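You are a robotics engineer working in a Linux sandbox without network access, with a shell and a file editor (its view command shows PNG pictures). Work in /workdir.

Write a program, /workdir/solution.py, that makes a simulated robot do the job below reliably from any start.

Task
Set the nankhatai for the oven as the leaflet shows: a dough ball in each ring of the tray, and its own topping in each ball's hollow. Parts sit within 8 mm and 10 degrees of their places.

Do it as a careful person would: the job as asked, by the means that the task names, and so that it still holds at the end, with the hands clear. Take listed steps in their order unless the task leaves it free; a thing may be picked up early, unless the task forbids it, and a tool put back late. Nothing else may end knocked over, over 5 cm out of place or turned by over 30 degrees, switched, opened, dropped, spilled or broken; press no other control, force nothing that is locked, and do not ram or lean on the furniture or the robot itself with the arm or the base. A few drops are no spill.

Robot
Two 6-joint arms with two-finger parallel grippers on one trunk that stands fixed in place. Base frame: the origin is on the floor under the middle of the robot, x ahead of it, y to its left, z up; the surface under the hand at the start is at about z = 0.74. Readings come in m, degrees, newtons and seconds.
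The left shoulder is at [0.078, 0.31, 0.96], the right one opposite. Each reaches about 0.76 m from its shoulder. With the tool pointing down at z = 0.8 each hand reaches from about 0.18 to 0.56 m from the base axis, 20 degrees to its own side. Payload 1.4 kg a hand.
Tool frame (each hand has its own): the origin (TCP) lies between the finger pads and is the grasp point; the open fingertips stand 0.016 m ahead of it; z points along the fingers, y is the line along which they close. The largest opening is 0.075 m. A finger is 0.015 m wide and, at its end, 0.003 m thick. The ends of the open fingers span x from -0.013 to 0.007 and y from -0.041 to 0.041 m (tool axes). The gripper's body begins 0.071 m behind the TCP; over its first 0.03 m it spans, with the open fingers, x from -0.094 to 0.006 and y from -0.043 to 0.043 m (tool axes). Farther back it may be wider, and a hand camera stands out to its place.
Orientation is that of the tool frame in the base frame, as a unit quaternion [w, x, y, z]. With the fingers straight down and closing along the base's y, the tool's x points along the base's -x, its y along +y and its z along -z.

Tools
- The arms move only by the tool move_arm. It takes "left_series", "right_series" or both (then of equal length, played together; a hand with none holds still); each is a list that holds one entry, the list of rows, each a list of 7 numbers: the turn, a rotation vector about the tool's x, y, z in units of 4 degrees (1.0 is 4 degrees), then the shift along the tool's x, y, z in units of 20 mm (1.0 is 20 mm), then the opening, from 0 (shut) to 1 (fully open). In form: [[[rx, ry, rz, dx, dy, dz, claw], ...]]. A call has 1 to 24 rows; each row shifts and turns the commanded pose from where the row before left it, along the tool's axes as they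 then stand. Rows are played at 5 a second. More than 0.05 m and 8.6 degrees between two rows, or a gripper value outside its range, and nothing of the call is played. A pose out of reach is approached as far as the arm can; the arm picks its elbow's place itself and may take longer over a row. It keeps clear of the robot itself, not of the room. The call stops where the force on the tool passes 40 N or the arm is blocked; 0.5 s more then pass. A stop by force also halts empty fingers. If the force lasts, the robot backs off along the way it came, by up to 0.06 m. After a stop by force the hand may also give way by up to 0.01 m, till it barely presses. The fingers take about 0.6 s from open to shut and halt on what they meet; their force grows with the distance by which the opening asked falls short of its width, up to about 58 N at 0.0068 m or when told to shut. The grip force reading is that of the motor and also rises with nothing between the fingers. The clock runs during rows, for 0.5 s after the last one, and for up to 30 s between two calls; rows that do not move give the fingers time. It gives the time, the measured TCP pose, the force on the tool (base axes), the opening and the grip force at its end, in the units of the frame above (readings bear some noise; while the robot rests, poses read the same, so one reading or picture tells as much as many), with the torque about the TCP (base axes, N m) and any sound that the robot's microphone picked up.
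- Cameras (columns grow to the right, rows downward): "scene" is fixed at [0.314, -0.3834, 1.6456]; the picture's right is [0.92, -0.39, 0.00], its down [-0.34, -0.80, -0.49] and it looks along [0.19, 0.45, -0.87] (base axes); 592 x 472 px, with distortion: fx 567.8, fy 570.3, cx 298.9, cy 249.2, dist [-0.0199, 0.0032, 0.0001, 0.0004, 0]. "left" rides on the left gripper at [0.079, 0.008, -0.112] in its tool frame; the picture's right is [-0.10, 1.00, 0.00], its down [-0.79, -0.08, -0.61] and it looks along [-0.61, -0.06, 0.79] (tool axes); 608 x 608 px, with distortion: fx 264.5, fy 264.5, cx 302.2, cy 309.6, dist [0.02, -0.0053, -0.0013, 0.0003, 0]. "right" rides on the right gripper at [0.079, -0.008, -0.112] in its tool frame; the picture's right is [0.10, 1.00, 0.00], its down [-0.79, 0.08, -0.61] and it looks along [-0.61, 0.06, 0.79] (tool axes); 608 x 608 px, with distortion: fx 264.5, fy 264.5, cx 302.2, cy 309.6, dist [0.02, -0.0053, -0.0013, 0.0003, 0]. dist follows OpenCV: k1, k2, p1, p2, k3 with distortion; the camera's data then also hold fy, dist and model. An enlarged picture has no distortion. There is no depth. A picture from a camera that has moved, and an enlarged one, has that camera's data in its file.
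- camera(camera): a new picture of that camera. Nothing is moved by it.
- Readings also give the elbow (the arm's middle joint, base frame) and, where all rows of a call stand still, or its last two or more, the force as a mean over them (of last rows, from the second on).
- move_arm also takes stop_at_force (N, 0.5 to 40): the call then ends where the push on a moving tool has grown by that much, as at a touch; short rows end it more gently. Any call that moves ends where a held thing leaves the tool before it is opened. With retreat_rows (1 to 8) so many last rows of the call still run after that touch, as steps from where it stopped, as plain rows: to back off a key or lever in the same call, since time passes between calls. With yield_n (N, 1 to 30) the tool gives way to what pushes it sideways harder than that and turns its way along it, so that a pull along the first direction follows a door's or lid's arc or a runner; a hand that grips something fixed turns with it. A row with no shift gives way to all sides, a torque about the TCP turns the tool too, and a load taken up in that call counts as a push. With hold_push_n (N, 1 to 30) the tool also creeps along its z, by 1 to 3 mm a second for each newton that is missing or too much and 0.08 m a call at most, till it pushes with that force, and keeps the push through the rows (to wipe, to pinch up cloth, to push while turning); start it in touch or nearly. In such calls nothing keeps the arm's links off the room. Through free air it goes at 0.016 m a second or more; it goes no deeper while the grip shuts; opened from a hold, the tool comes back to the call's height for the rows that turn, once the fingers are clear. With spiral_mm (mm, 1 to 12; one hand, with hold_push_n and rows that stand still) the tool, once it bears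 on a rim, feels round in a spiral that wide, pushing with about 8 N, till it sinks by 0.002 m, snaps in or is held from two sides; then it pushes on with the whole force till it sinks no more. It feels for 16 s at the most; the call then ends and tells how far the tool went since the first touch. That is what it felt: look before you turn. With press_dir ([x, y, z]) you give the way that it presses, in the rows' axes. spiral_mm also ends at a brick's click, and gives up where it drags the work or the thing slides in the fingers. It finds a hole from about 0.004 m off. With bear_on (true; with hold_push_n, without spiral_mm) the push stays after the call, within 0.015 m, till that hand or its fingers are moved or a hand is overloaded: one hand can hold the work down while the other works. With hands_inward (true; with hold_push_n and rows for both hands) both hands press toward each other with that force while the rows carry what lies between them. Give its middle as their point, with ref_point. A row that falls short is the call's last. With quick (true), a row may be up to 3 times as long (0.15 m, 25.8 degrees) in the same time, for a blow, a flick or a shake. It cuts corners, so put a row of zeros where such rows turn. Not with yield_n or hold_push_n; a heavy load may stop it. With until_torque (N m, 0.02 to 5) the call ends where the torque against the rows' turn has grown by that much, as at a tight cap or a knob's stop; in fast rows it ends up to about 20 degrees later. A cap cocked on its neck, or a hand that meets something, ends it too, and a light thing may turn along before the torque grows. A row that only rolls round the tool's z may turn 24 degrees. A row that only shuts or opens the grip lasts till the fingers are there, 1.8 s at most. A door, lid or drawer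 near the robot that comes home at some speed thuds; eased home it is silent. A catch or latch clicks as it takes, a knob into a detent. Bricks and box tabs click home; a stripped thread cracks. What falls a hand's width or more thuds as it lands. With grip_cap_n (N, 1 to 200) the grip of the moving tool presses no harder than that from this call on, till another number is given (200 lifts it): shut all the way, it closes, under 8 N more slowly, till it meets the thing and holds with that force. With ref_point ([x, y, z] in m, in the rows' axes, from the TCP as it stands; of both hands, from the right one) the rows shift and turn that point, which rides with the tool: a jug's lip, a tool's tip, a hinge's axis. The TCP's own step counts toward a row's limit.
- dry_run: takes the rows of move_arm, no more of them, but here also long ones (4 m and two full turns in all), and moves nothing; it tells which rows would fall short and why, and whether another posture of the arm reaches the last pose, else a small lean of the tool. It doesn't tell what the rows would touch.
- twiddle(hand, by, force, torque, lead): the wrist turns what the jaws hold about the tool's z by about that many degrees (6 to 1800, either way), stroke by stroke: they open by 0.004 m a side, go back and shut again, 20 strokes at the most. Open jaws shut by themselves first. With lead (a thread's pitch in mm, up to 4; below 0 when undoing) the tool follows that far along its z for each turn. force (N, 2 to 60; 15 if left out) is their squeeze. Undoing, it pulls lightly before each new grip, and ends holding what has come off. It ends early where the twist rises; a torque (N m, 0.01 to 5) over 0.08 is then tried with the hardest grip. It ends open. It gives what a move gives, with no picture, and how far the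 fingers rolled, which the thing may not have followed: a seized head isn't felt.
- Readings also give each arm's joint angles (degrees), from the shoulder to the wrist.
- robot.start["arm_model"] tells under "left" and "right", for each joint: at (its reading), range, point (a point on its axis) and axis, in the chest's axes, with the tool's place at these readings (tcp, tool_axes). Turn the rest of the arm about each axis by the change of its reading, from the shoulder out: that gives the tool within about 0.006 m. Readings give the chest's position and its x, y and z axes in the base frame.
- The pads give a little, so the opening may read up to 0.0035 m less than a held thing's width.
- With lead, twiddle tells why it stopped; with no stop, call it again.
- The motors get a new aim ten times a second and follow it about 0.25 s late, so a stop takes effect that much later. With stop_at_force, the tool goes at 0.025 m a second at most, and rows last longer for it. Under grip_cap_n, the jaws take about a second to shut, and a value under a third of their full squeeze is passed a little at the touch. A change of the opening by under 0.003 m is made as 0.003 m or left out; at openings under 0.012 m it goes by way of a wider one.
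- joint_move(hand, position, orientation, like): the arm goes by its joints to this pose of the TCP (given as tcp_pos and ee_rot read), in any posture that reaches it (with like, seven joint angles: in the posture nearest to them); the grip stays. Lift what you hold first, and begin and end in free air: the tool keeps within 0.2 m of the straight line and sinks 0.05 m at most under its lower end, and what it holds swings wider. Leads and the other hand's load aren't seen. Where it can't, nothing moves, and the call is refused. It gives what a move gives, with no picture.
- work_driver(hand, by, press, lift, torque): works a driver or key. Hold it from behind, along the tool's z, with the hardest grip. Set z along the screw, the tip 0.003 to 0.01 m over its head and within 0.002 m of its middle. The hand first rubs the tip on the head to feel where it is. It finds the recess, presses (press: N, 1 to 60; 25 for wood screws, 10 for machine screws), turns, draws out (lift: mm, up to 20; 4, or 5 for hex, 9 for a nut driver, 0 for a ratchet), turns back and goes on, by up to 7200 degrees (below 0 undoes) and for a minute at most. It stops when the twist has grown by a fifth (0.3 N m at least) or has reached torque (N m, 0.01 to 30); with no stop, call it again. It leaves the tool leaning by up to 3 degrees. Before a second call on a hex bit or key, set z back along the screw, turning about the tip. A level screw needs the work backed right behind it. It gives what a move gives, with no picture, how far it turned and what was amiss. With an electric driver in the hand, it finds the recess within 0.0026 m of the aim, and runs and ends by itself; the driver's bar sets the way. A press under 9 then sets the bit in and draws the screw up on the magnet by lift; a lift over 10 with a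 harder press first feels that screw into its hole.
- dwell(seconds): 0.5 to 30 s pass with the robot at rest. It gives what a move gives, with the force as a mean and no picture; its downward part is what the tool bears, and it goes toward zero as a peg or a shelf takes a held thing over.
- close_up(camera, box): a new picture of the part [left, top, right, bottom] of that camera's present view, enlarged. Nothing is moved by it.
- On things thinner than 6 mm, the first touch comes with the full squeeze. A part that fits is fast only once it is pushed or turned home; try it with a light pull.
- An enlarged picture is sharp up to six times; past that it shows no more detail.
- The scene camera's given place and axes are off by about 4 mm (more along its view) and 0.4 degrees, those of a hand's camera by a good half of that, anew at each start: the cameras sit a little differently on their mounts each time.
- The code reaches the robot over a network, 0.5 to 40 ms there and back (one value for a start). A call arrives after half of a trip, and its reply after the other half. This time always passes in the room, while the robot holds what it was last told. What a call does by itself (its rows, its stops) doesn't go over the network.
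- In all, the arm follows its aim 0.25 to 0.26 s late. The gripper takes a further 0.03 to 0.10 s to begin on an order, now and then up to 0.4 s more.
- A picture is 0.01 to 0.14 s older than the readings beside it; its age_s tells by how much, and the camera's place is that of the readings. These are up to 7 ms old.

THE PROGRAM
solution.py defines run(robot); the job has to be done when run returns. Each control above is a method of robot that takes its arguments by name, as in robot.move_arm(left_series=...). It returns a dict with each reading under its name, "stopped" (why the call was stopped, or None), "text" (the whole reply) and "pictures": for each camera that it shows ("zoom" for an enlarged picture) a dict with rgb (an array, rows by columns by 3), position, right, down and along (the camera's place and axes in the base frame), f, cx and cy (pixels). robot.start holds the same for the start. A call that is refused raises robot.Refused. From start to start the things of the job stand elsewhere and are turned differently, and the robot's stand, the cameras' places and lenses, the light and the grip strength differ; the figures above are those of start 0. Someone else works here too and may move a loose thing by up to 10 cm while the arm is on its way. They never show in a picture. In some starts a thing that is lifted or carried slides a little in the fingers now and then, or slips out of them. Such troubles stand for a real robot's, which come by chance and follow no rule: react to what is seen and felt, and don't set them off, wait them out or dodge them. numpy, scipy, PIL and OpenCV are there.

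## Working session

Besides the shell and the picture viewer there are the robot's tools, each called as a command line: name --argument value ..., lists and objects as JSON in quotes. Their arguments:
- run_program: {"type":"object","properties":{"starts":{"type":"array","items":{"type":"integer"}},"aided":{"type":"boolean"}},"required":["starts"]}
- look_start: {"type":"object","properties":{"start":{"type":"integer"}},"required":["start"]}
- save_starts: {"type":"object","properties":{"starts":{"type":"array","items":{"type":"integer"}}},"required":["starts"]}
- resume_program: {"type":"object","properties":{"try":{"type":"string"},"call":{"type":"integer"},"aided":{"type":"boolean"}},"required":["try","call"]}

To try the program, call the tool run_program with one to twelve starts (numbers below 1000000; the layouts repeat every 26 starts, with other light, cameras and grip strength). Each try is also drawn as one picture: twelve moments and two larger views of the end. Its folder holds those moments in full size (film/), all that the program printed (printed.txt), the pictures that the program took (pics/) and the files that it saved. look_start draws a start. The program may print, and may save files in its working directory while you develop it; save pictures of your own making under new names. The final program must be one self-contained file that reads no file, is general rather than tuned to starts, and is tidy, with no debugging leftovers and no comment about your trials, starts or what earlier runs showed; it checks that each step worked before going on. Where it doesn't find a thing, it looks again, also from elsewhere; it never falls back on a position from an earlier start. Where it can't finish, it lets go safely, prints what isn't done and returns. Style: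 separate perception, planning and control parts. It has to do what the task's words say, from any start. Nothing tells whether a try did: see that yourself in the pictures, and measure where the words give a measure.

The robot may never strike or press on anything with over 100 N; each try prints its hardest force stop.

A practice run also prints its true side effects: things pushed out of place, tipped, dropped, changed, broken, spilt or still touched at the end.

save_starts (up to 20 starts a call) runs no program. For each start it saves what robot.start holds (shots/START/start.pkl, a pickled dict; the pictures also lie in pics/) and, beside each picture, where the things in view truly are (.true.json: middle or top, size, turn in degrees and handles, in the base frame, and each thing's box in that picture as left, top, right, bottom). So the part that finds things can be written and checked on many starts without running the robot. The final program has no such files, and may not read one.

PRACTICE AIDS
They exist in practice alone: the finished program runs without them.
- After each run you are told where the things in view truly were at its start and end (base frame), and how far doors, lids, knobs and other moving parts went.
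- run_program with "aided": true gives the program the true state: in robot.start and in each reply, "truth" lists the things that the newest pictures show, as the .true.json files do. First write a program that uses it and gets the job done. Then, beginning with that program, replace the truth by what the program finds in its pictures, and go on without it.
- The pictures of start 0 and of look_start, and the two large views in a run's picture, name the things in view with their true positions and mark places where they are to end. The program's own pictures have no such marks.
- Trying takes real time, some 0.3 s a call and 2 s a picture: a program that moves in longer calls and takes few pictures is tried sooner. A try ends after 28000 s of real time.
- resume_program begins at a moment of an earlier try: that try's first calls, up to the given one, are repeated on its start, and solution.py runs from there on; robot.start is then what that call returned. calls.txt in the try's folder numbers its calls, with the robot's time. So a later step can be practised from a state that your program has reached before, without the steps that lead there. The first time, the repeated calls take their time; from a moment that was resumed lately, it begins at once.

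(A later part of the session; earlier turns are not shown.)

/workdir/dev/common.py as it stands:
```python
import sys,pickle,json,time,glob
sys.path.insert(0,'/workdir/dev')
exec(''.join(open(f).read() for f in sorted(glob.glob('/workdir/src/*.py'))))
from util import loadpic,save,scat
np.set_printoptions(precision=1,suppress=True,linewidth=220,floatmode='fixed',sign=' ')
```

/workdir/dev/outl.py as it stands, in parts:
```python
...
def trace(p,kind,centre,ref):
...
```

```bash
cd /workdir; sed -n '160,240p' runs/036_start165/trace.txt | sed 's/  */ /g' | cut -c1-175; cat src/d_percept2.py
```

```text
[448 891s] opening 20.8 -> 21.0 calls 1 0.9s grip 0.1
[454 899s] inspect almond [329.7 -91.0 744.5] t0 yaw-120 27 
[454 899s] PLAN almond left w13.8 gap9.0 y60 p-24 r-1 r0.17 -> ring 1 [ 587.9 127.8 762.5] t4 yaw-91 y89 p-25 r-4 drop 2.9 risk 0.49 0.7s
[458 912s] remeasure almond [ 0.2 0.4 0.3] ok 
[460 916s] settle True calls 2 miss [ 0.2 -0.7 -0.6] rot [ 0.1 -0.1 -0.3] elbow 82 F [-2.8, 1.9, 0.2]
[461 917s] opening 12.4 -> 13.3 calls 1 0.9s grip 3.3
[462 917s] hold [-0.3 0.1 -0.0] [ 0.3 0.6 -0.6] ok w13.3/3.3N t1 
[466 923s] hold [ 0.0 0.0 0.0] [ 0.0 0.0 0.0] BAD w13.3/2.8N t21 
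[468 928s] anchor [ 0.0 -1.2 4.3 -2.0 -0.0 0.0] [-5.9 0.5 -8.8] droop [-0.0 0.9 -1.5 0.7 0.1 -0.0]
[470 928s] hold [ 0.1 -0.0 -0.0] [-0.0 0.0 -0.0] ok w13.3/3.5N t4 
[473 934s] settle True calls 3 miss [-0.8 0.3 0.1] rot [ 1.1 -0.2 -0.2] elbow 31 F [-6.3, 0.7, 1.0]
[474 935s] opening 20.8 -> 21.3 calls 1 0.9s grip 0.1
[480 944s] inspect almond [ 582.1 128.2 762.5] t0 yaw-89 21 PLACE off [-5.8 0.3 0.0] turn 1.9 ring None
[480 944s] PLAN almond left w23.4 gap9.0 y0 p36 r0 r1.60 -> ring 1 [ 587.9 127.8 762.5] t0 yaw-91 y-2 p36 r-0 drop 0.8 risk 1.69 1.5s
[480 944s] TWIST 88 ('left', 'y-51 p34 r-0', 'y9 p34 r-0', 'risk 0.22')
[482 952s] remeasure cardamom [-0.5 -0.0 -0.1] ok 
[486 960s] settle True calls 4 miss [ 0.9 -0.5 1.4] rot [-0.0 -0.0 -0.0] elbow 63 F [-1.5, 0.7, 0.2]
[487 961s] slip stop
[487 961s] opening 38.1 -> 38.1 calls 1 1.6s grip 0.5
[488 961s] hold [ 0.2 0.1 0.2] [-0.1 -0.8 -0.7] ok w38.1/0.5N t1 
[491 972s] settle True calls 3 miss [-1.2 0.5 0.2] rot [-0.5 0.3 -0.0] elbow 65 F [-4.1, 2.0, 1.0]
[492 972s] opening 48.4 -> 48.1 calls 1 0.7s grip 0.1
[495 980s] anchor [ 0.0 0.0 -0.1 0.1 0.0 0.0] [-0.0 0.0 -0.0] droop [-0.0 -0.0 0.0 0.1 0.1 0.0]
[499 985s] inspect cardamom [ 587.9 128.6 745.8] t20 yaw47 26 PLACE off [-1.2 1.3 -6.7] turn 20.4 ring None
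[504 995s] inspect almond [ 586.9 125.7 760.2] t0 yaw-30 30 PLACE off [-2.0 -4.6 4.7] turn 61.5 ring None
[504 995s] PLAN almond left w23.4 gap3.0 y53 p40 r-4 r1.30 -> ring 1 [ 588.9 130.3 755.4] t5 yaw-91 y-8 p36 r-8 drop 4.4 risk 1.74 1.5s
[504 995s] TWIST -61 None
[504 995s] FREEING ('left', 'w22.7', 'y-135 p-33 r0', 'r1.07', '[ 540.0 360.0 752.5] t0 yaw-5', 'risk 1.62')
[506 1004s] remeasure almond [ 0.2 0.4 1.5] ok 
[512 1015s] settle True calls 6 miss [-0.2 0.3 1.0] rot [-0.1 -0.2 0.2] elbow 36 F [-2.4, 1.1, 1.1]
[513 1016s] opening 21.9 -> 22.3 calls 1 0.9s grip 0.1
[514 1017s] opening 29.4 -> 29.3 calls 1 1.0s grip 0.1
[515 1017s] opening 20.9 -> 21.1 calls 1 0.7s grip 0.0
[516 1018s] opening 29.4 -> 29.3 calls 1 0.9s grip 0.0
[517 1019s] opening 19.9 -> 20.6 calls 1 1.1s grip 1.1
[518 1019s] hold [ 0.0 0.0 0.0] [ 0.0 0.0 0.0] BAD,BAD w20.6/1.1N t0 
[522 1025s] hold [ 0.0 0.0 0.0] [ 0.0 0.0 0.0] BAD,BAD w20.4/1.7N t6 
[526 1033s] settle True calls 4 miss [ 0.7 0.1 1.6] rot [-0.4 -0.0 -0.2] elbow 83 F [-3.9, 0.6, 2.1]
[527 1034s] opening 30.4 -> 30.4 calls 1 1.0s grip 0.0
[533 1046s] inspect almond [ 590.3 131.3 762.7] t17 yaw-69 16 PLACE off [ 1.4 1.0 7.3] turn 27.7 ring None
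[533 1046s] PLAN almond left w13.8 gap9.0 y-69 p47 r0 r0.33 -> ring 1 [ 588.9 130.3 755.4] t6 yaw-91 y-91 p31 r6 drop 5.0 risk 0.97 2.7s
[535 1052s] remeasure almond [ 0.2 0.3 0.0] ok 
[540 1061s] settle True calls 5 miss [ 0.8 0.3 1.1] rot [ 0.5 -0.2 0.1] elbow 67 F [-4.0, 0.8, 1.8]
[541 1062s] opening 12.4 -> 13.0 calls 1 0.9s grip 4.2
[542 1062s] hold [ 0.0 -0.1 0.1] [ 1.1 -2.5 -1.5] ok w13.0/4.2N t17 
[546 1066s] hold [-0.0 -0.1 0.1] [ 0.1 -0.1 -0.1] ok w13.0/3.8N t8 
[551 1076s] settle True calls 5 miss [ 0.0 0.7 1.4] rot [ 1.0 -0.3 -0.1] elbow 34 F [-4.9, 0.9, 2.4]
[552 1076s] opening 20.8 -> 21.1 calls 1 0.9s grip 0.0
[558 1086s] inspect almond [ 588.5 133.2 761.1] t0 yaw-100 21 PLACE off [-0.4 2.9 5.7] turn 8.9 ring None
[558 1086s] PLAN almond left w23.4 gap3.0 y-10 p31 r-0 r0.89 -> ring 1 [ 588.9 130.3 755.4] t3 yaw-91 y-1 p33 r-2 drop 4.8 risk 1.28 1.7s
[558 1086s] TWIST 9 None
[560 1093s] remeasure almond [-0.0 0.5 0.3] ok 
[562 1097s] settle True calls 2 miss [ 0.6 0.1 -0.5] rot [ 0.2 -0.3 0.1] elbow 66 F [-7.6, 1.9, 0.9]
[563 1098s] opening 21.9 -> 21.6 calls 1 0.7s grip 0.1
[564 1099s] opening 29.4 -> 29.8 calls 1 0.9s grip 0.9
[565 1100s] opening 20.9 -> 19.8 calls 1 0.9s grip 0.1
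[566 1101s] opening 29.4 -> 29.8 calls 1 1.0s grip 0.0
[567 1102s] opening 19.9 -> 19.8 calls 1 0.9s grip 0.0
[568 1103s] opening 29.4 -> 29.8 calls 1 0.9s grip 0.0
[569 1104s] TRANSFER FAILED
[574 1114s] inspect almond [ 582.7 135.0 761.5] t0 yaw-103 27 PLACE off [-6.1 4.7 6.1] turn 11.6 ring None
[574 1114s] PLAN almond left w23.4 gap3.0 y-10 p27 r-1 r0.88 -> ring 1 [ 588.9 130.3 755.4] t5 yaw-91 y1 p27 r-6 drop 4.1 risk 1.25 1.9s
[574 1114s] TWIST -78 None
[574 1114s] FREEING ('left', 'w14.8', 'y95 p-19 r-0', 'r0.65', '[ 540.0 360.0 752.5] t0 yaw-78', 'risk 1.14')
[577 1130s] remeasure almond CHANGED ok 
[578 1132s] TRANSFER FAILED
[605 1178s] survey False [[192.0, 192.0], [229.0, 229.0]] pist(418,-152)0.93 pist(563,-248)0.93 pist(567,-107)0.92 cher(566,-28)0.88 cher(523,-157)0.84 cher(455,-67)0.84 card(
[612 1213s] inspect almond [ 582.5 135.3 761.7] t0 yaw-103 26 PLACE off [-6.4 5.1 6.3] turn 11.6 ring None
[612 1213s] PLAN almond left w23.4 gap3.0 y-13 p33 r-0 r0.83 -> ring 1 [ 588.9 130.3 755.4] t5 yaw-91 y-1 p32 r-5 drop 4.3 risk 1.24 1.9s
[612 1213s] TWIST -78 None
[612 1213s] FREEING ('left', 'w14.8', 'y95 p-24 r-0', 'r0.63', '[ 540.0 360.0 752.5] t0 yaw-78', 'risk 1.12')
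[615 1229s] remeasure almond [ 1.7 0.4 -0.0] ok 
[620 1238s] settle True calls 5 miss [ 0.1 -0.0 0.5] rot [ 0.2 -0.2 -0.1] elbow 34 F [-0.6, -0.6, 0.4]
[621 1239s] opening 13.3 -> 13.0 calls 1 0.9s grip 0.1
[622 1240s] opening 32.8 -> 33.1 calls 1 0.9s grip 0.1
[623 1240s] opening 12.3 -> 12.2 calls 1 1.0s grip 0.0
[624 1241s] opening 32.8 -> 33.1 calls 1 0.9s grip 0.1
[625 1242s] opening 11.3 -> 11.1 calls 1 0.9s grip 0.0
[626 1243s] opening 32.8 -> 33.1 calls 1 0.9s grip 0.1
[627 1245s] TRANSFER FAILED
[630 1248s] observe: gone ['almo(583,135,762)0.89'] new ['almo(586,122,759)0.96']


# ---- Colours ------------------------------------------------------------------------

def tint(colours):
    return -np.diff(np.log(colours + 4), axis=-1)


def tint_distances(colours, cast):
    """How far colours are from each material's."""
    u, v = np.moveaxis(tint(colours) - cast.astype(np.float32), -1, 0)
    distances = {}
    for name, ((u0, v0), (u1, v1)) in TINTS.items():
        du, dv = u1 - u0, v1 - v0
        share = np.clip(((u - u0) * du + (v - v0) * dv) / (du * du + dv * dv), 0, 1)
        distances[name] = np.hypot(u - u0 - share * du, v - v0 - share * dv)
    return distances


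def likeness(distances, name):
    """From 0 to 1: over a half where a colour is nearer to this material's than to any other."""
    own, rival = distances[name], np.min([distances[other] for other in TINTS if other not in same_colour(name)], 0)
    return np.clip(0.5 + (rival - own) / (rival + own + 0.02), 0, 1)


# ---- The exact pose of a part -------------------------------------------------------

SPOKES = heading(np.linspace(0, 2 * np.pi, 90, endpoint=False))[:, :2]
FINE_SPOKES = heading(np.linspace(0, 2 * np.pi, 240, endpoint=False))[:, :2]
PATCH_CELL = 0.1 * MM
MOST_MISFIT = 1.5        # of an outline that is a part's own, in units of its noise
FLAT_CREDIT, UPRIGHT_CREDIT = 6, 2      # of fits in which a part lies as most parts at rest do
STRAINS = np.array([np.diag([1.0, 0, 0]), np.diag([0, 1.0, 0]), [[0, 0.5, 0], [0.5, 0, 0], [0, 0, 0]]])


@dataclass
class Outline:
    """A part's outline in a plane through it that faces the camera."""

    plane: np.ndarray
    distance: float
    points: np.ndarray
    normals: np.ndarray
    patch: np.ndarray       # the picture in that plane

    @property
    def eye(self):
        return apply(self.plane, [0, 0, -self.distance])

    def offset(self, point):
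        """How far a point is from the ray through the outline's middle."""
        return length(apply(inverse(self.plane), point)[:2])


def facing(eye, point):
    along = unit(point - eye)
    right = unit(np.cross(along, [0.001, 0, 1]))
    return frame(np.column_stack([right, np.cross(along, right), along]), point)


def best_loop(score, stiffness):
    """The smooth closed path with the best sum over an array of spokes by radii."""
    radii = np.arange(score.shape[1])
    cost = stiffness * (radii[:, None] - radii) ** 2
    total, sources = np.zeros(len(radii)), []
    for spoke in range(-15, len(score) + 15):
        options = total[:, None] - cost
        sources.append(options.argmax(0))
        total = options[sources[-1], radii] + score[spoke % len(score)]
    path = [total.argmax()]
    for source in sources[:0:-1]:
        path.append(source[path[-1]])
    return np.array(path[::-1][15:-15])


def trace_outline(picture, kind, guess):
    """The outline of a part of this kind that shows near a guessed place, or None."""
    size = SHAPES[kind].radius
    cells = int((size + 5 * MM) / PATCH_CELL)
    square = PATCH_CELL * np.dstack([*np.meshgrid(*2 * [np.arange(-cells, cells + 1)]), np.zeros(2 * [2 * cells + 1])])
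    plane, coarse = facing(picture.eye, guess), 1.3 * square[::5, ::5]
    colours = cv2.blur(picture.sample(apply(plane, coarse)), (2, 2))
    alike, middle = coarse[likeness(tint_distances(colours, picture.cast), kind) > 0.5], np.zeros(3)
    for _ in range(8):
        near = alike[length(alike - middle) < size + MM]
        if len(near) < 60:
            return None
        middle = near.mean(0)
    plane = facing(picture.eye, apply(plane, middle))
    patch = picture.sample(apply(plane, square))

    radii = np.arange(0.2 * size, size + 4 * MM, 0.08 * MM)
    polar = (SPOKES[:, None] * radii[:, None] / PATCH_CELL + cells).astype(np.float32)
    colours = cv2.remap(cv2.GaussianBlur(patch, (0, 0), 1.2), polar, None, cv2.INTER_LINEAR)
    alike = np.cumsum(np.pad(likeness(tint_distances(colours, picture.cast), kind), ((0, 0), (15, 15)), "edge"), 1)
    ending = (2 * alike[:, 15:-15] - alike[:, :-30] - alike[:, 30:]) / 15
    colours = cv2.GaussianBlur(np.sqrt(cv2.remap(patch, polar, None, cv2.INTER_LINEAR) + 4), (0, 1), 1.2)
    edge = length(np.gradient(colours, axis=1))
    path = best_loop(ending + 0.8 * edge / (edge + 0.1), 0.12 * (0.08 * MM / (radii * 2 * np.pi / len(SPOKES))) ** 2)
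    points = SPOKES * radii[path][:, None]
    normals = unit(np.roll(points, -3, 0) - np.roll(points, 3, 0))[:, ::-1] * [1, -1]
    clear = ending[np.arange(len(path)), path] > 0.3
    is_stripe = np.linalg.eigvalsh(normals[clear].T @ normals[clear])[0] < 0.08 * clear.sum()
    if is_stripe or clear.mean() < 0.45:
        return None
    return Outline(plane, length(plane[:3, 3] - picture.eye), points[clear], normals[clear], patch)


def trial_rotations(shape):
    """Rotations spread over all the ways in which a part can lie."""
    if not shape.is_round:
        yaw, pitch, roll = combinations(np.arange(0, 360, 15), np.arange(-60, 61, 20), np.arange(0, 360, 30))
        return turn(2, DEG * yaw) @ turn(1, DEG * pitch) @ turn(0, DEG * roll)
    count = 1700 if shape is CHERRY else 200
    return turn(2, 2.39996 * np.arange(count)) @ turn(1, np.arccos(np.linspace(1, -1, count)))


def match_roughly(shape, outline, rotations):
    """How badly the part's outline matches under each rotation, and where its middle then shows."""
    points, normals = outline.points[::3], outline.normals[::3]
    reach = ((normals @ outline.plane[:3, :2].T @ rotations).astype(np.float32) @ shape.corners.T.astype(np.float32))
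    gaps = (points * normals).sum(1) - reach.max(-1)
    middles = gaps @ np.linalg.pinv(normals).T
    return np.log1p(((gaps - middles @ normals.T) / (0.4 * MM)) ** 2).mean(1), middles


def match_cherry(outline, rotations, reach):
    """How well a cherry's rim and sharp edges show under each rotation, and where its middle then shows.

    Reflections hide its colour near the rim, so the traced outline only tells where to search, within `reach` cells.
    """
    middles = match_roughly(CHERRY, outline, rotations)[1]
    down, right = np.gradient(cv2.GaussianBlur(np.sqrt(outline.patch + 4), (0, 0), 1.3), axis=(0, 1))
    edges = np.array([length(np.cos(angle) * right + np.sin(angle) * down) for angle in np.arange(8) * np.pi / 8])
    grain, side = np.median(edges), len(down)
    edges = np.array([cv2.dilate(np.maximum(edge - cv2.GaussianBlur(edge, (0, 0), 3), 0), disc(1)) for edge in edges])
    edges = (edges / (edges + 1.5 * grain + 0.005)).ravel()
    shifts = np.column_stack(combinations(*2 * [np.arange(-reach, reach + 1, 2)]))

    def strength(points, normals, weights):
        flat = (points[..., :2] + middles[:, None]) * outline.distance / (outline.distance + points[..., 2:])
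        pixels = np.clip(np.rint(flat / PATCH_CELL).astype(int) + side // 2, reach, side - reach - 1)
        column, row = np.moveaxis(pixels, -1, 0)
        cells = (np.rint(bearing(normals) * 8 / np.pi).astype(int) % 8 * side + row) * side + column
        return np.einsum("rp,rps->rs", weights, edges[cells[..., None] + shifts @ [1, side]] - 0.27) / len(spokes)

    spokes = heading(np.linspace(0, 2 * np.pi, 24, endpoint=False))
    local = frame(outline.plane[:3, :3].T @ rotations)
    corners = apply(local, CHERRY.corners)
    rim = np.take_along_axis(corners, (corners @ spokes.T).argmax(1)[..., None], 1)
    score = strength(rim, spokes, np.ones(rim.shape[:2])) - 0.064 * ((shifts / reach) ** 2).sum(1)
    for radius, height, *slopes in CHERRY_CREASES:
        away = np.max([apply(local, np.cos(slope) * spokes + np.sin(slope) * UP)[..., 2] for slope in slopes], 0)
        normals = np.cross(apply(local, np.cross(UP, spokes)), UP)
        score += 1.5 * strength(apply(local, radius * spokes + height * UP), normals, np.clip(-4 * away - 0.3, 0, 1))
    return score.max(1), middles + PATCH_CELL * shifts[score.argmax(1)]


def pose_doubt(shifts, turns, axes=np.eye(3)):
    """What a pose may be off by, one error to a column: spreads along and about some axes."""
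    return np.kron(np.eye(2), axes) * np.r_[np.broadcast_to(shifts, 3), np.broadcast_to(turns, 3)]


def refine_pose(shape, outlines, pose, prior, doubt):
    """Fits a pose to outlines and a doubtful prior. Gives it, its cost and its misfit."""
    count, noise = len(outlines), 0.12 * MM
    # Fitted along with it: each outline's shift (the last one is trusted), each one's swelling, the part's strains.
    spreads = np.r_[[0.7 * MM] * (2 * count - 2), [0.03 * MM] * 2, [0.06 * MM] * count, [shape.softness] * len(STRAINS)]
    stiffness, slack = block_diag(np.linalg.inv(doubt @ doubt.T), np.diag(spreads ** -2)), 0 * spreads
    damping = stiffness + np.diag(np.r_[[0] * 3, [20] * 3, slack])
    strained = shape.corners @ STRAINS
    for _ in range(12):
        slopes, gaps = [], []
        corners = shape.corners + np.tensordot(slack[3 * count:], strained, 1)
        for number, outline in enumerate(outlines):
            shift = slice(2 * number, 2 * number + 2)
            local = apply(inverse(outline.plane) @ pose, corners)
            flat = local[:, :2] * outline.distance / (outline.distance + local[:, 2:]) + slack[shift]
            reach = FINE_SPOKES @ flat.T
            beyond = outline.points @ FINE_SPOKES.T - reach.max(1)
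            side = beyond.argmax(1)
            normals, corner = FINE_SPOKES[side], reach.argmax(1)[side]
            points = apply(outline.plane, np.column_stack([outline.points, local[corner, 2]]))
            pushes = np.column_stack([normals, -(normals * outline.points).sum(1) / outline.distance])
            pushes = pushes @ outline.plane[:3, :3].T
            own = np.zeros((len(side), len(slack)))
            own[:, shift], own[:, 2 * count + number] = normals, 1
            own[:, 3 * count:] = (strained[:, corner] * (pushes @ pose[:3, :3])).sum(-1).T
            slopes.append(np.hstack([pushes, np.cross(points - pose[:3, 3], pushes), own]))
            gaps.append(beyond.max(1) - slack[2 * count + number])
        slopes, gaps = np.vstack(slopes), np.concatenate(gaps)
        weights, state = 0.5 / (noise ** 2 + gaps ** 2), np.r_[difference(prior, pose), slack]
        pull = slopes.T @ (weights * gaps) - stiffness @ state
        change = np.linalg.solve((slopes.T * weights) @ slopes + damping, pull)
        pose, slack = nudged(pose, change[:6]), slack + change[6:]
    cost = 0.5 * np.log1p((gaps / noise) ** 2).sum() + state @ stiffness @ state
    return pose, cost, np.percentile(abs(gaps), 60) / noise


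def lies_differently(shape, poses, pose):
    """The angle by which poses of a part are turned from one pose; a round part's own turn does not count."""
    if shape.is_round:
        return np.arccos(np.clip(poses[..., :3, 2] @ pose[:3, 2], -1, 1))
    return length(rotation_between(pose, poses))


@dataclass
class Fit:
    pose: np.ndarray
    matches: bool       # the outlines are those of such a part
    lead: float         # by how much it beats the best fit that lies another way


def triangulate(outlines, middles, guess, doubt):
    """The point near a doubtful guess that shows at these middles of the outlines; the last one is trusted most."""
    stiffness = np.linalg.inv(doubt @ doubt.T)[:3, :3]
    pull = stiffness @ guess[:3, 3]
    for outline, middle in zip(outlines, middles):
        point = apply(outline.plane, np.r_[middle, 0])
        along = unit(point - outline.eye)
        across = (np.eye(3) - np.outer(along, along)) / (0.1 * MM if outline is outlines[-1] else 0.7 * MM) ** 2
        stiffness, pull = stiffness + across, pull + across @ point
    return np.linalg.solve(stiffness, pull)


def fit_cherry(outlines, rotations, guess, doubt, reach=8):
    scores, middles = map(np.array, zip(*(match_cherry(outline, rotations, reach) for outline in outlines)))
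    total = scores.sum(0)
    best = total.argmax()
    pose = frame(rotations[best], triangulate(outlines, middles[:, best], guess, doubt))
    others = total[lies_differently(CHERRY, rotations, pose) > 25 * DEG]
    return Fit(pose, scores[:, best].mean() > 0.15, 60 * (total[best] - others.max(initial=-np.inf)))


def fit_part(shape, outlines, guess):
    """The pose that explains a part's outlines best; it is near the guess, but may lie any way."""
    rotations, doubt = np.concatenate([trial_rotations(shape), guess[None, :3, :3]]), pose_doubt(8 * MM, 10.0)
    if shape is CHERRY:
        return fit_cherry(outlines, rotations, guess, doubt)
    costs, middles = map(np.array, zip(*(match_roughly(shape, outline, rotations) for outline in outlines)))
    order = np.argsort(costs.sum(0))[:200]
    centre, starts = triangulate(outlines, middles[:, order[0]], guess, doubt), []
    for start in frame(rotations[order], centre):
        if len(starts) < 4 and (not starts or lies_differently(shape, np.array(starts), start).min() > 35 * DEG):
            starts.append(start)
    if not shape.is_round:
        rolls = turn(0, DEG * np.arange(0, 360, 30)) @ turn(2, [[0], [np.pi]])
        starts += list(starts[0] @ frame(rolls).reshape(-1, 4, 4))
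    fits = [refine_pose(shape, outlines, start, start, doubt) for start in starts + [frame(guess[:3, :3], centre)]]
    best = min(fits, key=lambda fit: fit[1])[0]
    for yaw, roll in zip(*combinations([0] if shape.is_round else [0, np.pi], [0, np.pi])):
        flat = frame(turn(2, bearing(best[:3, 0]) + yaw) @ turn(0, roll), best[:3, 3])
        pose, cost, misfit = refine_pose(shape, outlines, flat, flat, pose_doubt(8 * MM, [0.3 * DEG, 0.3 * DEG, 10.0]))
        fits.append((pose, cost - FLAT_CREDIT, misfit))
    fits = [(pose, cost - UPRIGHT_CREDIT * pose[2, 2], misfit) for pose, cost, misfit in fits]
    pose, cost, misfit = min(fits, key=lambda fit: fit[1])
    others = [fit[1] for fit in fits if lies_differently(shape, fit[0], pose) > 25 * DEG]
    return Fit(pose, misfit < MOST_MISFIT, min(others, default=np.inf) - cost)


def refit_part(shape, outline, expected, doubt):
    """The pose of a part that should lie as expected, by one outline; None if that does not match."""
    if shape is CHERRY:
        fit = fit_cherry([outline], expected[None, :3, :3], expected, doubt, 26)
        return fit.pose if fit.matches else None
    loosest = doubt[:, 3 + length(doubt[:, 3:].T).argmax()]
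    fits = [refine_pose(shape, [outline], nudged(expected, step * loosest), expected, doubt) for step in (-1, 0, 1)]
    pose, _, misfit = min(fits, key=lambda fit: fit[1])
    return pose if misfit < MOST_MISFIT else None
```

```bash
cd /workdir/dev; cat t_hold.py; cat t_ns.py; python t_hold.py $(python t_ns.py 036_start165:495-505)
```

```text
exec(open('common.py').read());exec(open('runlog.py').read())
ims=[]
def draw(L,e,size=256):
    pic=log_pic(L,e);im=pic.rgb.astype(np.uint8).copy();o=trace_outline(pic,e['kind'],e['guess'])
    im=np.clip(im*1.3,0,255).astype(np.uint8)
    if o:
        for p in pic.project(apply(o.plane,np.column_stack([o.points,0*o.points[:,0]]))): cv2.circle(im,(int(p[0]),int(p[1])),2,(0,255,0),-1)
    if e.get('fits'):
        P=pic.project(apply(e['fits'][-1]['pose'],SHAPES[e['kind']].corners));cv2.polylines(im,[cv2.convexHull(P.astype(np.int32))],True,(0,255,255),1)
    F=pic.project(apply(e['tool'],finger_points(e['opening']))).reshape(4,-1,2)
    for f in F[[0,2]]: cv2.polylines(im,[f.astype(np.int32)],False,(255,0,255),1)
    im=cv2.resize(im,(size,size),interpolation=cv2.INTER_AREA);cv2.putText(im,str(e['n']),(3,14),0,0.5,(255,255,255),1);return im
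for a in sys.argv[1:]:
    run,ns=a.split(':');L=load_log(run)
    for n in ns.split(','): ims.append(draw(L,[e for e in L['outl'] if e['n']==int(n)][0],320))
while len(ims)%4: ims.append(0*ims[0])
save('a',np.vstack([np.hstack(ims[k:k+4]) for k in range(0,len(ims),4)]))
exec(open('common.py').read());exec(open('runlog.py').read())
run,r=sys.argv[1].split(':');lo,hi=map(int,r.split('-'));L=load_log(run)
print(run+':'+','.join(str(e['n']) for e in L['outl'] if lo<=e['n']<=hi))
```

View /workdir/viz/a.png

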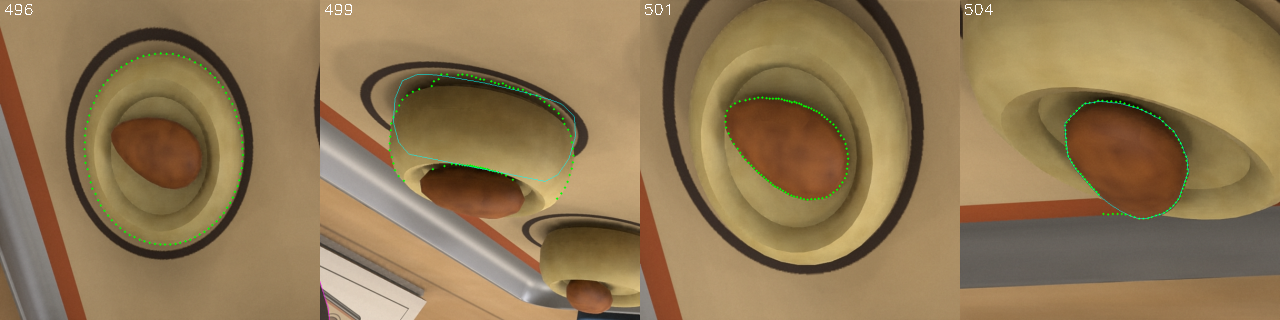

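```bash
cd /workdir; python - <<'E'
import re,glob
for f in sorted(glob.glob('/workdir/runs/03[0-6]*/trace.txt')):
    L=open(f).read().split('\n')
    for i,l in enumerate(L):
        m=re.search(r"FREEING \('(\w+)', 'w([\d.]+)', '([^']*)', 'r([\d.]+)'",l)
        if not m: continue
        j=i
        while ' PLAN ' not in L[j]: j-=1
        pm=re.search(r'PLAN (\w+) \w+ w([\d.]+) gap\S+ y\S+ p\S+ r\S+ r([\d.]+)',L[j]); kind=pm[1] if pm else L[j].split()[-1]
        k=i+1; ops=[]; res='ok'
        while k<len(L) and 'inspect' not in L[k] and ' PLAN ' not in L[k]:
            o=re.search(r'opening ([\d.]+) -> ([\d.]+) .*grip ([\d.]+)',L[k])
            if o: ops.append(tuple(map(float,o.groups())))
            if 'FAILED' in L[k] and 'TRANSFER' in L[k]: res='FAIL'
            if 'LOST' in L[k]: ops.append('LOST')
            k+=1
        w=float(m[2])
        if ops and abs(ops[0][0]-w+1.2)<0.75 and not (pm and abs(float(pm[2])-w)<0.15):
            ins=[x for x in L[j-3:j] if 'inspect' in x]
            print(f.split('/')[3],kind,'w',w,m[3],'r',m[4],res,[o for o in ops if o=='LOST' or o[0]<w],re.search(r'\[([^\]]*)\] t\d+',ins[-1])[0][-12:] if ins and re.search(r'\] t\d+',ins[-1]) else '')
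E
```

```text
030_start53 almond w 21.9 y0 p32 r0 r 0.87 FAIL [(20.4, 20.0, 0.0), (19.4, 18.9, 0.0), (18.4, 18.1, 0.0)]   746.6] t74
030_start53 almond w 21.1 y10 p34 r-0 r 0.98 ok [(19.7, 20.0, 0.5), (18.7, 19.4, 1.6)]   747.6] t70
030_start53 almond w 22.3 y5 p12 r-0 r 1.03 FAIL [(20.8, 20.8, 0.1), (19.8, 19.7, 0.7), 'LOST', 'LOST'] 4  744.3] t0
030_start53 almond w 21.8 y0 p13 r0 r 1.07 ok [(20.3, 20.5, 4.3)] 0  743.9] t0
030_start53 pistachio w 20.0 y-5 p23 r0 r 1.15 ok [(18.7, 19.4, 2.2)] 7  744.9] t0
030_start60 cherry w 18.2 y50 p42 r-0 r 0.22 ok [(17.5, 17.4, 2.3)] 9 749.0] t91
030_start60 pistachio w 19.7 y0 p2 r0 r 0.75 ok [(18.4, 18.8, 2.5)] 5  745.0] t0
030_start60 pistachio w 17.0 y90 p13 r-0 r 0.93 ok [(15.7, 16.2, 2.5)] .9 745.4] t0
030_start65 pistachio w 19.1 y-90 p-0 r-0 r 0.84 ok [(17.8, 18.2, 1.2)]  744.9] t127
030_start65 pistachio w 10.2 y-5 p1 r-0 r 0.64 ok [(9.4, 9.6, 2.5)]   763.7] t89
030_start69 cherry w 18.5 y-85 p1 r0 r 0.17 ok [(17.6, 18.0, 0.1), (16.6, 17.3, 1.8)]  747.5] t159
030_start71 pistachio w 16.4 y70 p43 r0 r 1.17 FAIL [(15.1, 14.5, 0.0), (14.1, 13.6, 0.1), (13.1, 12.5, 0.1)] 6 750.2] t35
030_start71 pistachio w 18.6 y60 p44 r0 r 0.99 ok [(17.3, 17.7, 1.0)] .9 745.0] t0
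030_start71 pistachio w 10.8 y15 p32 r-0 r 0.55 ok [(10.0, 9.9, 2.9)] 5  763.0] t0
030_start73 almond w 21.5 y90 p32 r-0 r 1.58 ok [(20.0, 20.5, 1.2)] 6  744.6] t0
030_start73 cherry w 18.5 y-85 p-14 r0 r 0.08 ok [(17.6, 18.0, 0.0), (16.6, 17.3, 0.6)]  747.3] t164
030_start73 pistachio w 19.5 y0 p1 r-0 r 0.65 ok [(18.3, 18.5, 2.7)]   745.8] t75
030_start75 almond w 23.1 y10 p42 r0 r 1.22 FAIL [(21.6, 22.1, 0.1), (20.6, 21.1, 0.0), (19.6, 20.5, 2.8), 'LOST', 'LOST'] 8  744.5] t0
030_start75 pistachio w 18.4 y5 p16 r0 r 0.93 FAIL [(17.2, 17.1, 0.4), (16.2, 16.2, 0.4), (15.2, 15.2, 0.1)] 4 745.4] t98
031_start108 almond w 22.9 y20 p11 r0 r 0.40 ok [(21.4, 22.1, 3.4)]   746.5] t71
031_start108 pistachio w 19.3 y-90 p40 r-0 r 0.76 ok [(18.0, 18.4, 1.0), (17.0, 17.7, 2.6)]  745.0] t180
031_start110 pistachio w 19.0 y-90 p1 r0 r 0.65 ok [(17.8, 18.3, 2.1)]   745.6] t98
031_start111 pistachio w 10.8 y60 p12 r-0 r 0.29 ok [(10.0, 10.4, 0.8), (9.0, 9.1, 5.4)]   745.8] t76
031_start114 almond w 23.1 y-95 p2 r0 r 0.49 ok [(21.6, 22.4, 4.4)]   746.3] t45
031_start116 pistachio w 17.5 y-95 p-10 r0 r 0.65 ok [(16.2, 16.3, 1.9)] 9  745.0] t0
031_start116 pistachio w 18.3 y85 p-9 r0 r 0.97 ok [(17.0, 17.2, 1.2), (16.0, 16.7, 2.8)] 3  745.0] t0
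031_start120 pistachio w 17.9 y90 p-10 r0 r 0.81 ok [(16.6, 16.9, 1.1), (15.6, 16.3, 2.8)] 6  745.0] t0
032_start119 almond w 22.8 y70 p40 r0 r 1.02 ok [(21.3, 22.1, 3.1)] .0 744.5] t0
032_start128 almond w 22.0 y0 p29 r-0 r 0.73 ok [(20.6, 21.3, 2.5)]   746.6] t72
032_start128 pistachio w 18.4 y-90 p5 r-0 r 0.56 ok [(17.2, 17.4, 2.4)]   745.6] t97
032_start129 almond w 22.5 y-90 p2 r0 r 0.68 ok [(21.1, 21.8, 4.3)]   746.3] t71
032_start129 pistachio w 19.9 y0 p-2 r0 r 0.85 ok [(18.6, 18.8, 3.4)] .9 745.0] t0
032_start129 pistachio w 19.8 y-85 p-14 r-0 r 1.32 FAIL [(18.5, 18.8, 0.2), (17.5, 18.2, 1.8), 'LOST', 'LOST']   744.9] t99
032_start129 pistachio w 19.5 y-85 p-21 r0 r 1.32 FAIL [(18.2, 18.6, 0.1), (17.2, 17.8, 0.5), (16.2, 15.8, 0.0)]   745.5] t98
032_start129 pistachio w 17.8 y85 p22 r-0 r 0.67 FAIL [(16.7, 16.8, 0.1), (15.7, 15.8, 0.0), (14.7, 14.8, 0.1)]   745.5] t98
032_start129 pistachio w 10.7 y-75 p-8 r0 r 0.65 ok [(9.9, 10.4, 0.0), (8.9, 9.6, 3.1)]   745.6] t99
032_start131 almond w 22.8 y10 p40 r-0 r 0.42 FAIL [(21.3, 21.9, 4.8), 'LOST', 'LOST']   746.6] t74
032_start131 pistachio w 19.7 y0 p32 r0 r 0.87 ok [(18.9, 19.6, 1.3)] 5  745.0] t0
032_start133 pistachio w 10.4 y55 p42 r-0 r 0.62 ok [(9.6, 9.3, 2.3)] 6 745.9] t87
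032_start133 pistachio w 11.4 y-15 p1 r0 r 0.31 ok [(10.5, 10.2, 0.8), (9.5, 9.6, 5.5)]  753.7] t117
032_start135 pistachio w 10.6 y-10 p-13 r0 r 0.36 ok [(9.8, 9.6, 2.6)]   745.6] t98
032_start137 pistachio w 10.8 y60 p3 r-0 r 0.28 ok [(10.0, 9.8, 2.7)]   745.8] t75
032_start137 pistachio w 11.5 y-75 p-9 r0 r 0.65 FAIL [(10.5, 10.1, 0.0), (9.5, 10.1, 0.2), (8.5, 8.4, 0.3)]  763.5] t125
032_start137 pistachio w 11.5 y95 p-19 r-0 r 0.57 FAIL [(10.5, 10.4, 0.1), (9.5, 9.0, 2.3), 'LOST', 'LOST'] 1  763.0] t0
032_start137 pistachio w 11.5 y95 p-25 r-0 r 0.69 FAIL [(10.5, 10.6, 0.2), (9.5, 9.8, 1.9), 'LOST', 'LOST']  763.5] t125
032_start137 pistachio w 10.8 y-75 p19 r0 r 0.56 ok [(10.0, 10.4, 0.2), (9.0, 10.4, 0.1), (8.0, 9.0, 2.6)]   763.8] t77
032_start138 pistachio w 19.6 y0 p5 r0 r 0.81 ok [(18.3, 18.6, 2.9)] 2  745.0] t0
032_start138 pistachio w 17.0 y90 p-3 r0 r 0.77 ok [(15.7, 16.3, 1.0), (14.7, 15.3, 6.1)] .4 745.0] t0
032_start143 pistachio w 19.0 y-90 p4 r0 r 0.91 ok [(17.7, 17.8, 3.0)]  746.0] t125
032_start143 pistachio w 11.6 y-35 p14 r-0 r 0.28 ok [(10.3, 10.9, 2.0)]  745.2] t160
032_start143 pistachio w 10.3 y-10 p26 r-0 r 0.35 ok [(9.5, 9.5, 1.5)] 7 753.6] t94
032_start147 almond w 22.5 y90 p34 r0 r 1.99 FAIL [(21.0, 21.0, 0.1), (20.0, 20.0, 0.2), (19.0, 19.0, 0.2)]  747.8] t180
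035_start151 almond w 22.1 y85 p32 r0 r 1.70 ok [(20.6, 20.8, 1.6)] 4  744.5] t0
035_start151 pistachio w 19.2 y5 p14 r-0 r 0.71 ok [(18.0, 18.2, 2.1)]   745.8] t77
035_start153 almond w 22.7 y5 p43 r0 r 1.80 FAIL [(21.2, 21.4, 0.1), (20.2, 20.6, 2.5), 'LOST', 'LOST'] 7  744.4] t0
035_start153 almond w 22.5 y15 p43 r0 r 1.80 FAIL [(21.0, 20.9, 0.1), (20.0, 20.4, 2.7), 'LOST', 'LOST'] 6  745.5] t0
035_start153 pistachio w 19.1 y5 p15 r0 r 1.09 FAIL [(17.8, 18.0, 0.2), (16.8, 17.3, 1.7), 'LOST', 'LOST'] 2 744.5] t98
035_start153 pistachio w 18.8 y5 p12 r0 r 0.78 FAIL [(17.5, 18.0, 0.4), (16.5, 16.6, 2.8), 'LOST', 'LOST'] 7 745.6] t98
035_start153 pistachio w 17.6 y10 p8 r0 r 1.03 FAIL [(16.5, 16.8, 0.2), (15.5, 16.1, 0.7), 'LOST', 'LOST'] 3 745.3] t98
035_start153 pistachio w 17.4 y-0 p19 r0 r 0.72 FAIL [(16.3, 16.3, 0.0), (15.3, 15.1, 0.0), (14.3, 14.2, 0.0)] 2 747.8] t99
035_start153 pistachio w 10.6 y15 p8 r-0 r 0.38 ok [(9.8, 9.6, 2.5)] 2  763.0] t0
035_start154 almond w 22.0 y0 p33 r-0 r 0.69 ok [(20.6, 21.5, 3.1)]   746.6] t72
035_start154 pistachio w 18.4 y-90 p1 r-0 r 0.57 ok [(17.2, 17.4, 2.5)]   745.6] t99
035_start155 almond w 12.8 y-45 p-0 r0 r 0.76 ok [(11.5, 12.6, 2.9)]   750.7] t62
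035_start155 almond w 22.5 y-90 p-12 r-0 r 0.50 ok [(21.1, 21.8, 4.4)]   746.5] t71
035_start155 pistachio w 19.9 y0 p7 r0 r 0.99 ok [(18.6, 19.3, 1.0)] .9 745.0] t0
035_start155 pistachio w 19.8 y-85 p-19 r-0 r 1.36 FAIL [(18.5, 18.7, 0.8), 'LOST', 'LOST']   745.7] t99
035_start155 pistachio w 19.6 y-85 p-13 r-0 r 1.26 ok [(18.3, 18.4, 0.0), (17.3, 17.8, 3.8)]  746.2] t100
035_start157 almond w 22.5 y5 p34 r0 r 0.63 FAIL [(21.0, 21.2, 2.0), 'LOST', 'LOST']   746.5] t70
035_start157 almond w 21.0 y-0 p35 r-0 r 0.70 ok [(19.6, 20.2, 0.1), (18.6, 19.4, 1.6)]   747.5] t71
035_start160 pistachio w 11.4 y-20 p45 r0 r 0.64 ok [(10.1, 10.7, 2.2)]  745.0] t180
036_start162 pistachio w 18.5 y-85 p-4 r0 r 0.70 ok [(17.3, 17.8, 2.8)]   745.6] t98
036_start162 pistachio w 17.5 y-60 p-8 r0 r 0.86 FAIL [(16.4, 16.2, 0.0), (15.4, 15.1, 0.0), (14.4, 14.3, 0.0)]   763.6] t98
036_start162 pistachio w 18.2 y60 p-3 r0 r 0.83 FAIL [(17.0, 17.0, 0.0), (16.0, 15.9, 0.0), (15.0, 15.1, 0.0)]   763.6] t99
036_start162 pistachio w 18.0 y55 p-1 r0 r 0.90 FAIL [(16.9, 16.5, 0.0), (15.9, 15.7, 0.0), (14.9, 14.6, 0.0)]   763.6] t96
036_start162 pistachio w 10.7 y0 p7 r-0 r 0.61 FAIL [(9.9, 10.0, 0.2), (8.9, 8.4, 0.5), (7.9, 8.9, 0.2)]   763.8] t78
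036_start162 pistachio w 10.8 y0 p4 r-0 r 0.63 ok [(10.0, 10.5, 0.3), (9.0, 9.5, 3.7)]   763.8] t76
036_start162 pistachio w 18.0 y-65 p-0 r-0 r 0.85 FAIL [(16.9, 16.7, 0.0), (15.9, 15.9, 0.0), (14.9, 14.9, 0.1)]   763.6] t98
036_start162 pistachio w 18.0 y-55 p2 r-0 r 0.93 FAIL [(16.8, 17.0, 0.1), (15.8, 16.2, 0.2), (14.8, 15.1, 0.1)]   763.6] t98
036_start162 pistachio w 18.1 y-55 p-3 r0 r 0.89 FAIL [(17.0, 16.7, 0.1), (16.0, 15.9, 0.1), (15.0, 14.9, 0.1)]   763.5] t98
036_start163 pistachio w 10.8 y60 p-13 r-0 r 0.24 ok [(10.0, 10.1, 2.9)]   745.8] t75
036_start164 pistachio w 19.7 y0 p8 r0 r 1.00 ok [(18.4, 18.6, 2.6)] 4  745.0] t0
036_start164 pistachio w 17.0 y90 p1 r0 r 0.76 ok [(15.7, 15.7, 2.8)] .2 745.0] t0
036_start165 almond w 22.7 y-135 p-33 r0 r 1.07 ok [(21.9, 22.3, 0.1), (20.9, 21.1, 0.0), (19.9, 20.6, 1.1)] 7  760.2] t0
036_start165 almond w 14.8 y95 p-24 r-0 r 0.63 FAIL [(13.3, 13.0, 0.1), (12.3, 12.2, 0.0), (11.3, 11.1, 0.0)] 3  761.7] t0
036_start168 pistachio w 17.5 y-95 p5 r0 r 0.66 ok [(16.2, 16.8, 0.8)] 0  745.0] t0
036_start168 pistachio w 17.7 y-90 p4 r0 r 0.83 ok [(16.4, 16.3, 2.3)] 9  745.0] t0
036_start169 pistachio w 19.0 y-90 p3 r0 r 0.88 FAIL [(17.7, 17.9, 0.9), 'LOST', 'LOST']  745.6] t126
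036_start169 pistachio w 17.4 y-90 p-8 r0 r 0.65 ok [(16.1, 16.4, 2.0)]  745.0] t180
036_start171 almond w 13.8 y-5 p43 r0 r 0.61 ok [(12.3, 13.4, 3.5)] .0 744.5] t0
036_start172 pistachio w 17.8 y90 p-8 r0 r 0.88 FAIL [(16.5, 17.0, 0.4), (15.5, 16.0, 4.3), 'LOST', 'LOST'] 3  745.0] t0
```

```bash
cd /workdir; grep -n -B9 -A7 "hold LOST" runs/036_start163/trace.txt | sed 's/  */ /g' | grep -E "PLAN|LOST|inspect|hold|grip" | cut -c1-160 | head -90
```

```text
257-[686 1358s] inspect pistachio [ 290.8 304.4 745.5] t125 yaw152 13 
258-[686 1358s] PLAN pistachio left w20.2 gap4.5 y63 p-34 r-3 r0.87 -> ring None [ 360.0 510.0 746.0] t51 yaw44 y-46 p40 r1 drop 2.4 risk 3.90 1.7s
261-[691 1371s] opening 18.9 -> 18.9 calls 1 0.9s grip 2.7
262-[692 1371s] hold [-0.7 0.0 -0.1] [ 0.5 -0.1 0.0] ok w18.9/2.7N t124 
266:[698 1378s] hold LOST [ 0.0 0.0 0.0] [ 0.0 0.0 0.0] w18.5/0.1N t91 
268:[700 1380s] hold LOST [ 0.0 0.0 0.0] [ 0.0 0.0 0.0] w18.5/0.1N t91 
269-[702 1384s] opening 27.2 -> 27.5 calls 1 0.9s grip 0.0
273-[706 1388s] inspect pistachio [ 290.8 304.4 745.5] GONE 
274-[712 1401s] inspect pistachio [ 514.8 -225.4 753.0] t0 yaw166 22 
275-[712 1401s] PLAN pistachio right w11.4 gap9.0 y-14 p5 r-0 r0.12 -> ring None [390.0 -90.0 745.0] t0 yaw120 y-60 p5 r-0 drop 0.8 risk 0.66 1.8s
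307-[786 1533s] inspect pistachio [ 300.6 510.3 747.9] GONE 
308-[792 1545s] inspect pistachio [ 283.3 503.5 745.2] t161 yaw3 13 
309-[792 1545s] PLAN pistachio left w20.2 gap3.0 y-86 p-35 r0 r1.06 -> ring None [ 360.0 420.0 745.8] t81 yaw161 y73 p45 r1 drop 1.3 risk 5.36 1.5s
313-[798 1559s] opening 18.9 -> 19.1 calls 1 1.0s grip 1.3
314-[799 1559s] hold [ 0.8 -0.1 -0.1] [-0.2 -0.9 0.6] ok w19.1/1.3N t160 
316:[803 1565s] hold LOST [ 0.0 0.0 0.0] [ 0.0 0.0 0.0] w18.9/0.1N t123 
318:[805 1567s] hold LOST [ 0.0 0.0 0.0] [ 0.0 0.0 0.0] w18.9/0.1N t122 
319-[807 1572s] opening 27.2 -> 27.1 calls 1 1.0s grip 0.0
321-[813 1582s] inspect pistachio [ 287.3 501.7 745.0] t180 yaw1 12 
322-[813 1582s] PLAN pistachio left w20.2 gap9.0 y91 p-31 r0 r0.77 -> ring None [ 390.0 420.0 745.6] t105 yaw9 y99 p45 r7 drop 2.9 risk 5.76 1.4s
331-[828 1607s] opening 27.2 -> 27.5 calls 1 1.0s grip 0.1
332-[834 1618s] inspect pistachio [ 388.3 417.9 745.5] t98 yaw5 18 
333-[834 1618s] PLAN pistachio left w20.2 gap6.0 y95 p-34 r2 r0.94 -> ring None [ 360.0 60.0 745.8] t21 yaw-151 y-61 p43 r-3 drop 2.4 risk 2.76 1.4s
337-[839 1631s] opening 18.9 -> 19.6 calls 1 1.0s grip 1.0
338-[840 1631s] hold [-0.4 0.1 -0.1] [-0.2 0.8 -0.7] ok w19.6/1.0N t98 
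340:[844 1638s] hold LOST [ 0.0 0.0 0.0] [ 0.0 0.0 0.0] w19.4/0.1N t71 
342:[846 1640s] hold LOST [ 0.0 0.0 0.0] [ 0.0 0.0 0.0] w19.4/0.0N t72 
343-[848 1646s] opening 27.2 -> 27.5 calls 1 0.9s grip 0.0
345-[854 1656s] inspect pistachio [ 385.9 417.5 745.6] t98 yaw3 22 
346-[854 1656s] PLAN pistachio left w20.2 gap6.0 y93 p-27 r3 r0.87 -> ring None [ 480.0 330.0 754.0] t26 yaw-29 y61 p46 r-6 drop 2.9 risk 2.76 1.7s
350-[860 1670s] opening 18.9 -> 19.4 calls 1 1.0s grip 1.8
351-[861 1670s] hold [-0.5 -0.2 -0.1] [-0.3 1.6 -2.3] ok w19.4/1.8N t98 
354:[865 1674s] hold LOST [ 0.0 0.0 0.0] [ 0.0 0.0 0.0] w18.9/0.0N t75 
356:[867 1677s] hold LOST [ 0.0 0.0 0.0] [ 0.0 0.0 0.0] w18.9/0.1N t75 
357-[869 1680s] opening 27.2 -> 27.1 calls 1 1.0s grip 0.1
361-[904 1766s] inspect pistachio [ 384.6 415.9 745.6] t98 yaw-1 12 
362-[904 1766s] PLAN pistachio left w20.2 gap6.0 y89 p-31 r3 r0.87 -> ring None [300.0 -60.0 745.8] t23 yaw176 y-94 p44 r-0 drop 1.9 risk 2.68 1.4s
366-[908 1777s] opening 18.9 -> 18.9 calls 1 0.9s grip 0.9
367-[909 1777s] hold [-0.4 -0.3 -0.1] [-0.3 2.0 -1.9] ok w18.9/0.9N t98 
369:[913 1783s] hold LOST [ 0.0 0.0 0.0] [ 0.0 0.0 0.0] w18.7/0.1N t75 
371:[915 1785s] hold LOST [ 0.0 0.0 0.0] [ 0.0 0.0 0.0] w18.7/0.1N t75 
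372-[917 1791s] opening 27.2 -> 26.8 calls 1 0.7s grip 0.0
374-[923 1800s] inspect pistachio [ 381.9 413.8 745.6] t96 yaw-4 19 
375-[923 1800s] PLAN pistachio left w20.2 gap6.0 y86 p-24 r3 r0.81 -> ring None [ 300.0 450.0 745.9] t28 yaw3 y93 p44 r1 drop 2.2 risk 2.79 1.5s
379-[928 1811s] opening 18.9 -> 19.1 calls 1 0.9s grip 1.6
380-[929 1811s] hold [-0.5 -0.1 -0.1] [-0.0 2.6 -2.4] ok w19.1/1.6N t96 
382:[933 1817s] hold LOST [ 0.0 0.0 0.0] [ 0.0 0.0 0.0] w18.7/0.1N t28 
384:[935 1818s] hold LOST [ 0.0 0.0 0.0] [ 0.0 0.0 0.0] w18.7/0.0N t28 
385-[937 1823s] opening 27.2 -> 26.8 calls 1 0.9s grip 0.0
387-[943 1832s] inspect pistachio [ 380.2 415.4 745.6] t97 yaw-8 26 
388-[943 1832s] PLAN pistachio left w20.2 gap9.0 y82 p-31 r2 r1.03 -> ring None [ 510.0 360.0 753.8] t20 yaw-73 y18 p47 r0 drop 0.8 risk 2.77 1.3s
392-[950 1848s] opening 18.9 -> 19.1 calls 1 1.0s grip 0.5
393-[951 1848s] opening 38.2 -> 38.1 calls 1 0.9s grip 0.0
394-[952 1849s] opening 17.9 -> 18.5 calls 1 0.9s grip 1.4
395-[953 1849s] hold [-0.5 -0.4 -0.1] [ 0.1 0.9 -1.0] ok w18.5/1.4N t97 
398:[957 1854s] hold LOST [ 0.0 0.0 0.0] [ 0.0 0.0 0.0] w18.0/0.1N t58 
400:[959 1856s] hold LOST [ 0.0 0.0 0.0] [ 0.0 0.0 0.0] w18.0/0.1N t58 
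401-[961 1860s] opening 27.2 -> 27.1 calls 1 0.9s grip 0.0
404-[996 1948s] inspect pistachio [ 381.2 414.4 745.6] t97 yaw-10 17 
405-[996 1948s] PLAN pistachio left w20.2 gap9.0 y80 p-30 r3 r0.79 -> ring None [ 510.0 360.0 753.8] t20 yaw-158 y-68 p47 r-2 drop 3.6 risk 2.70 1.5s
```

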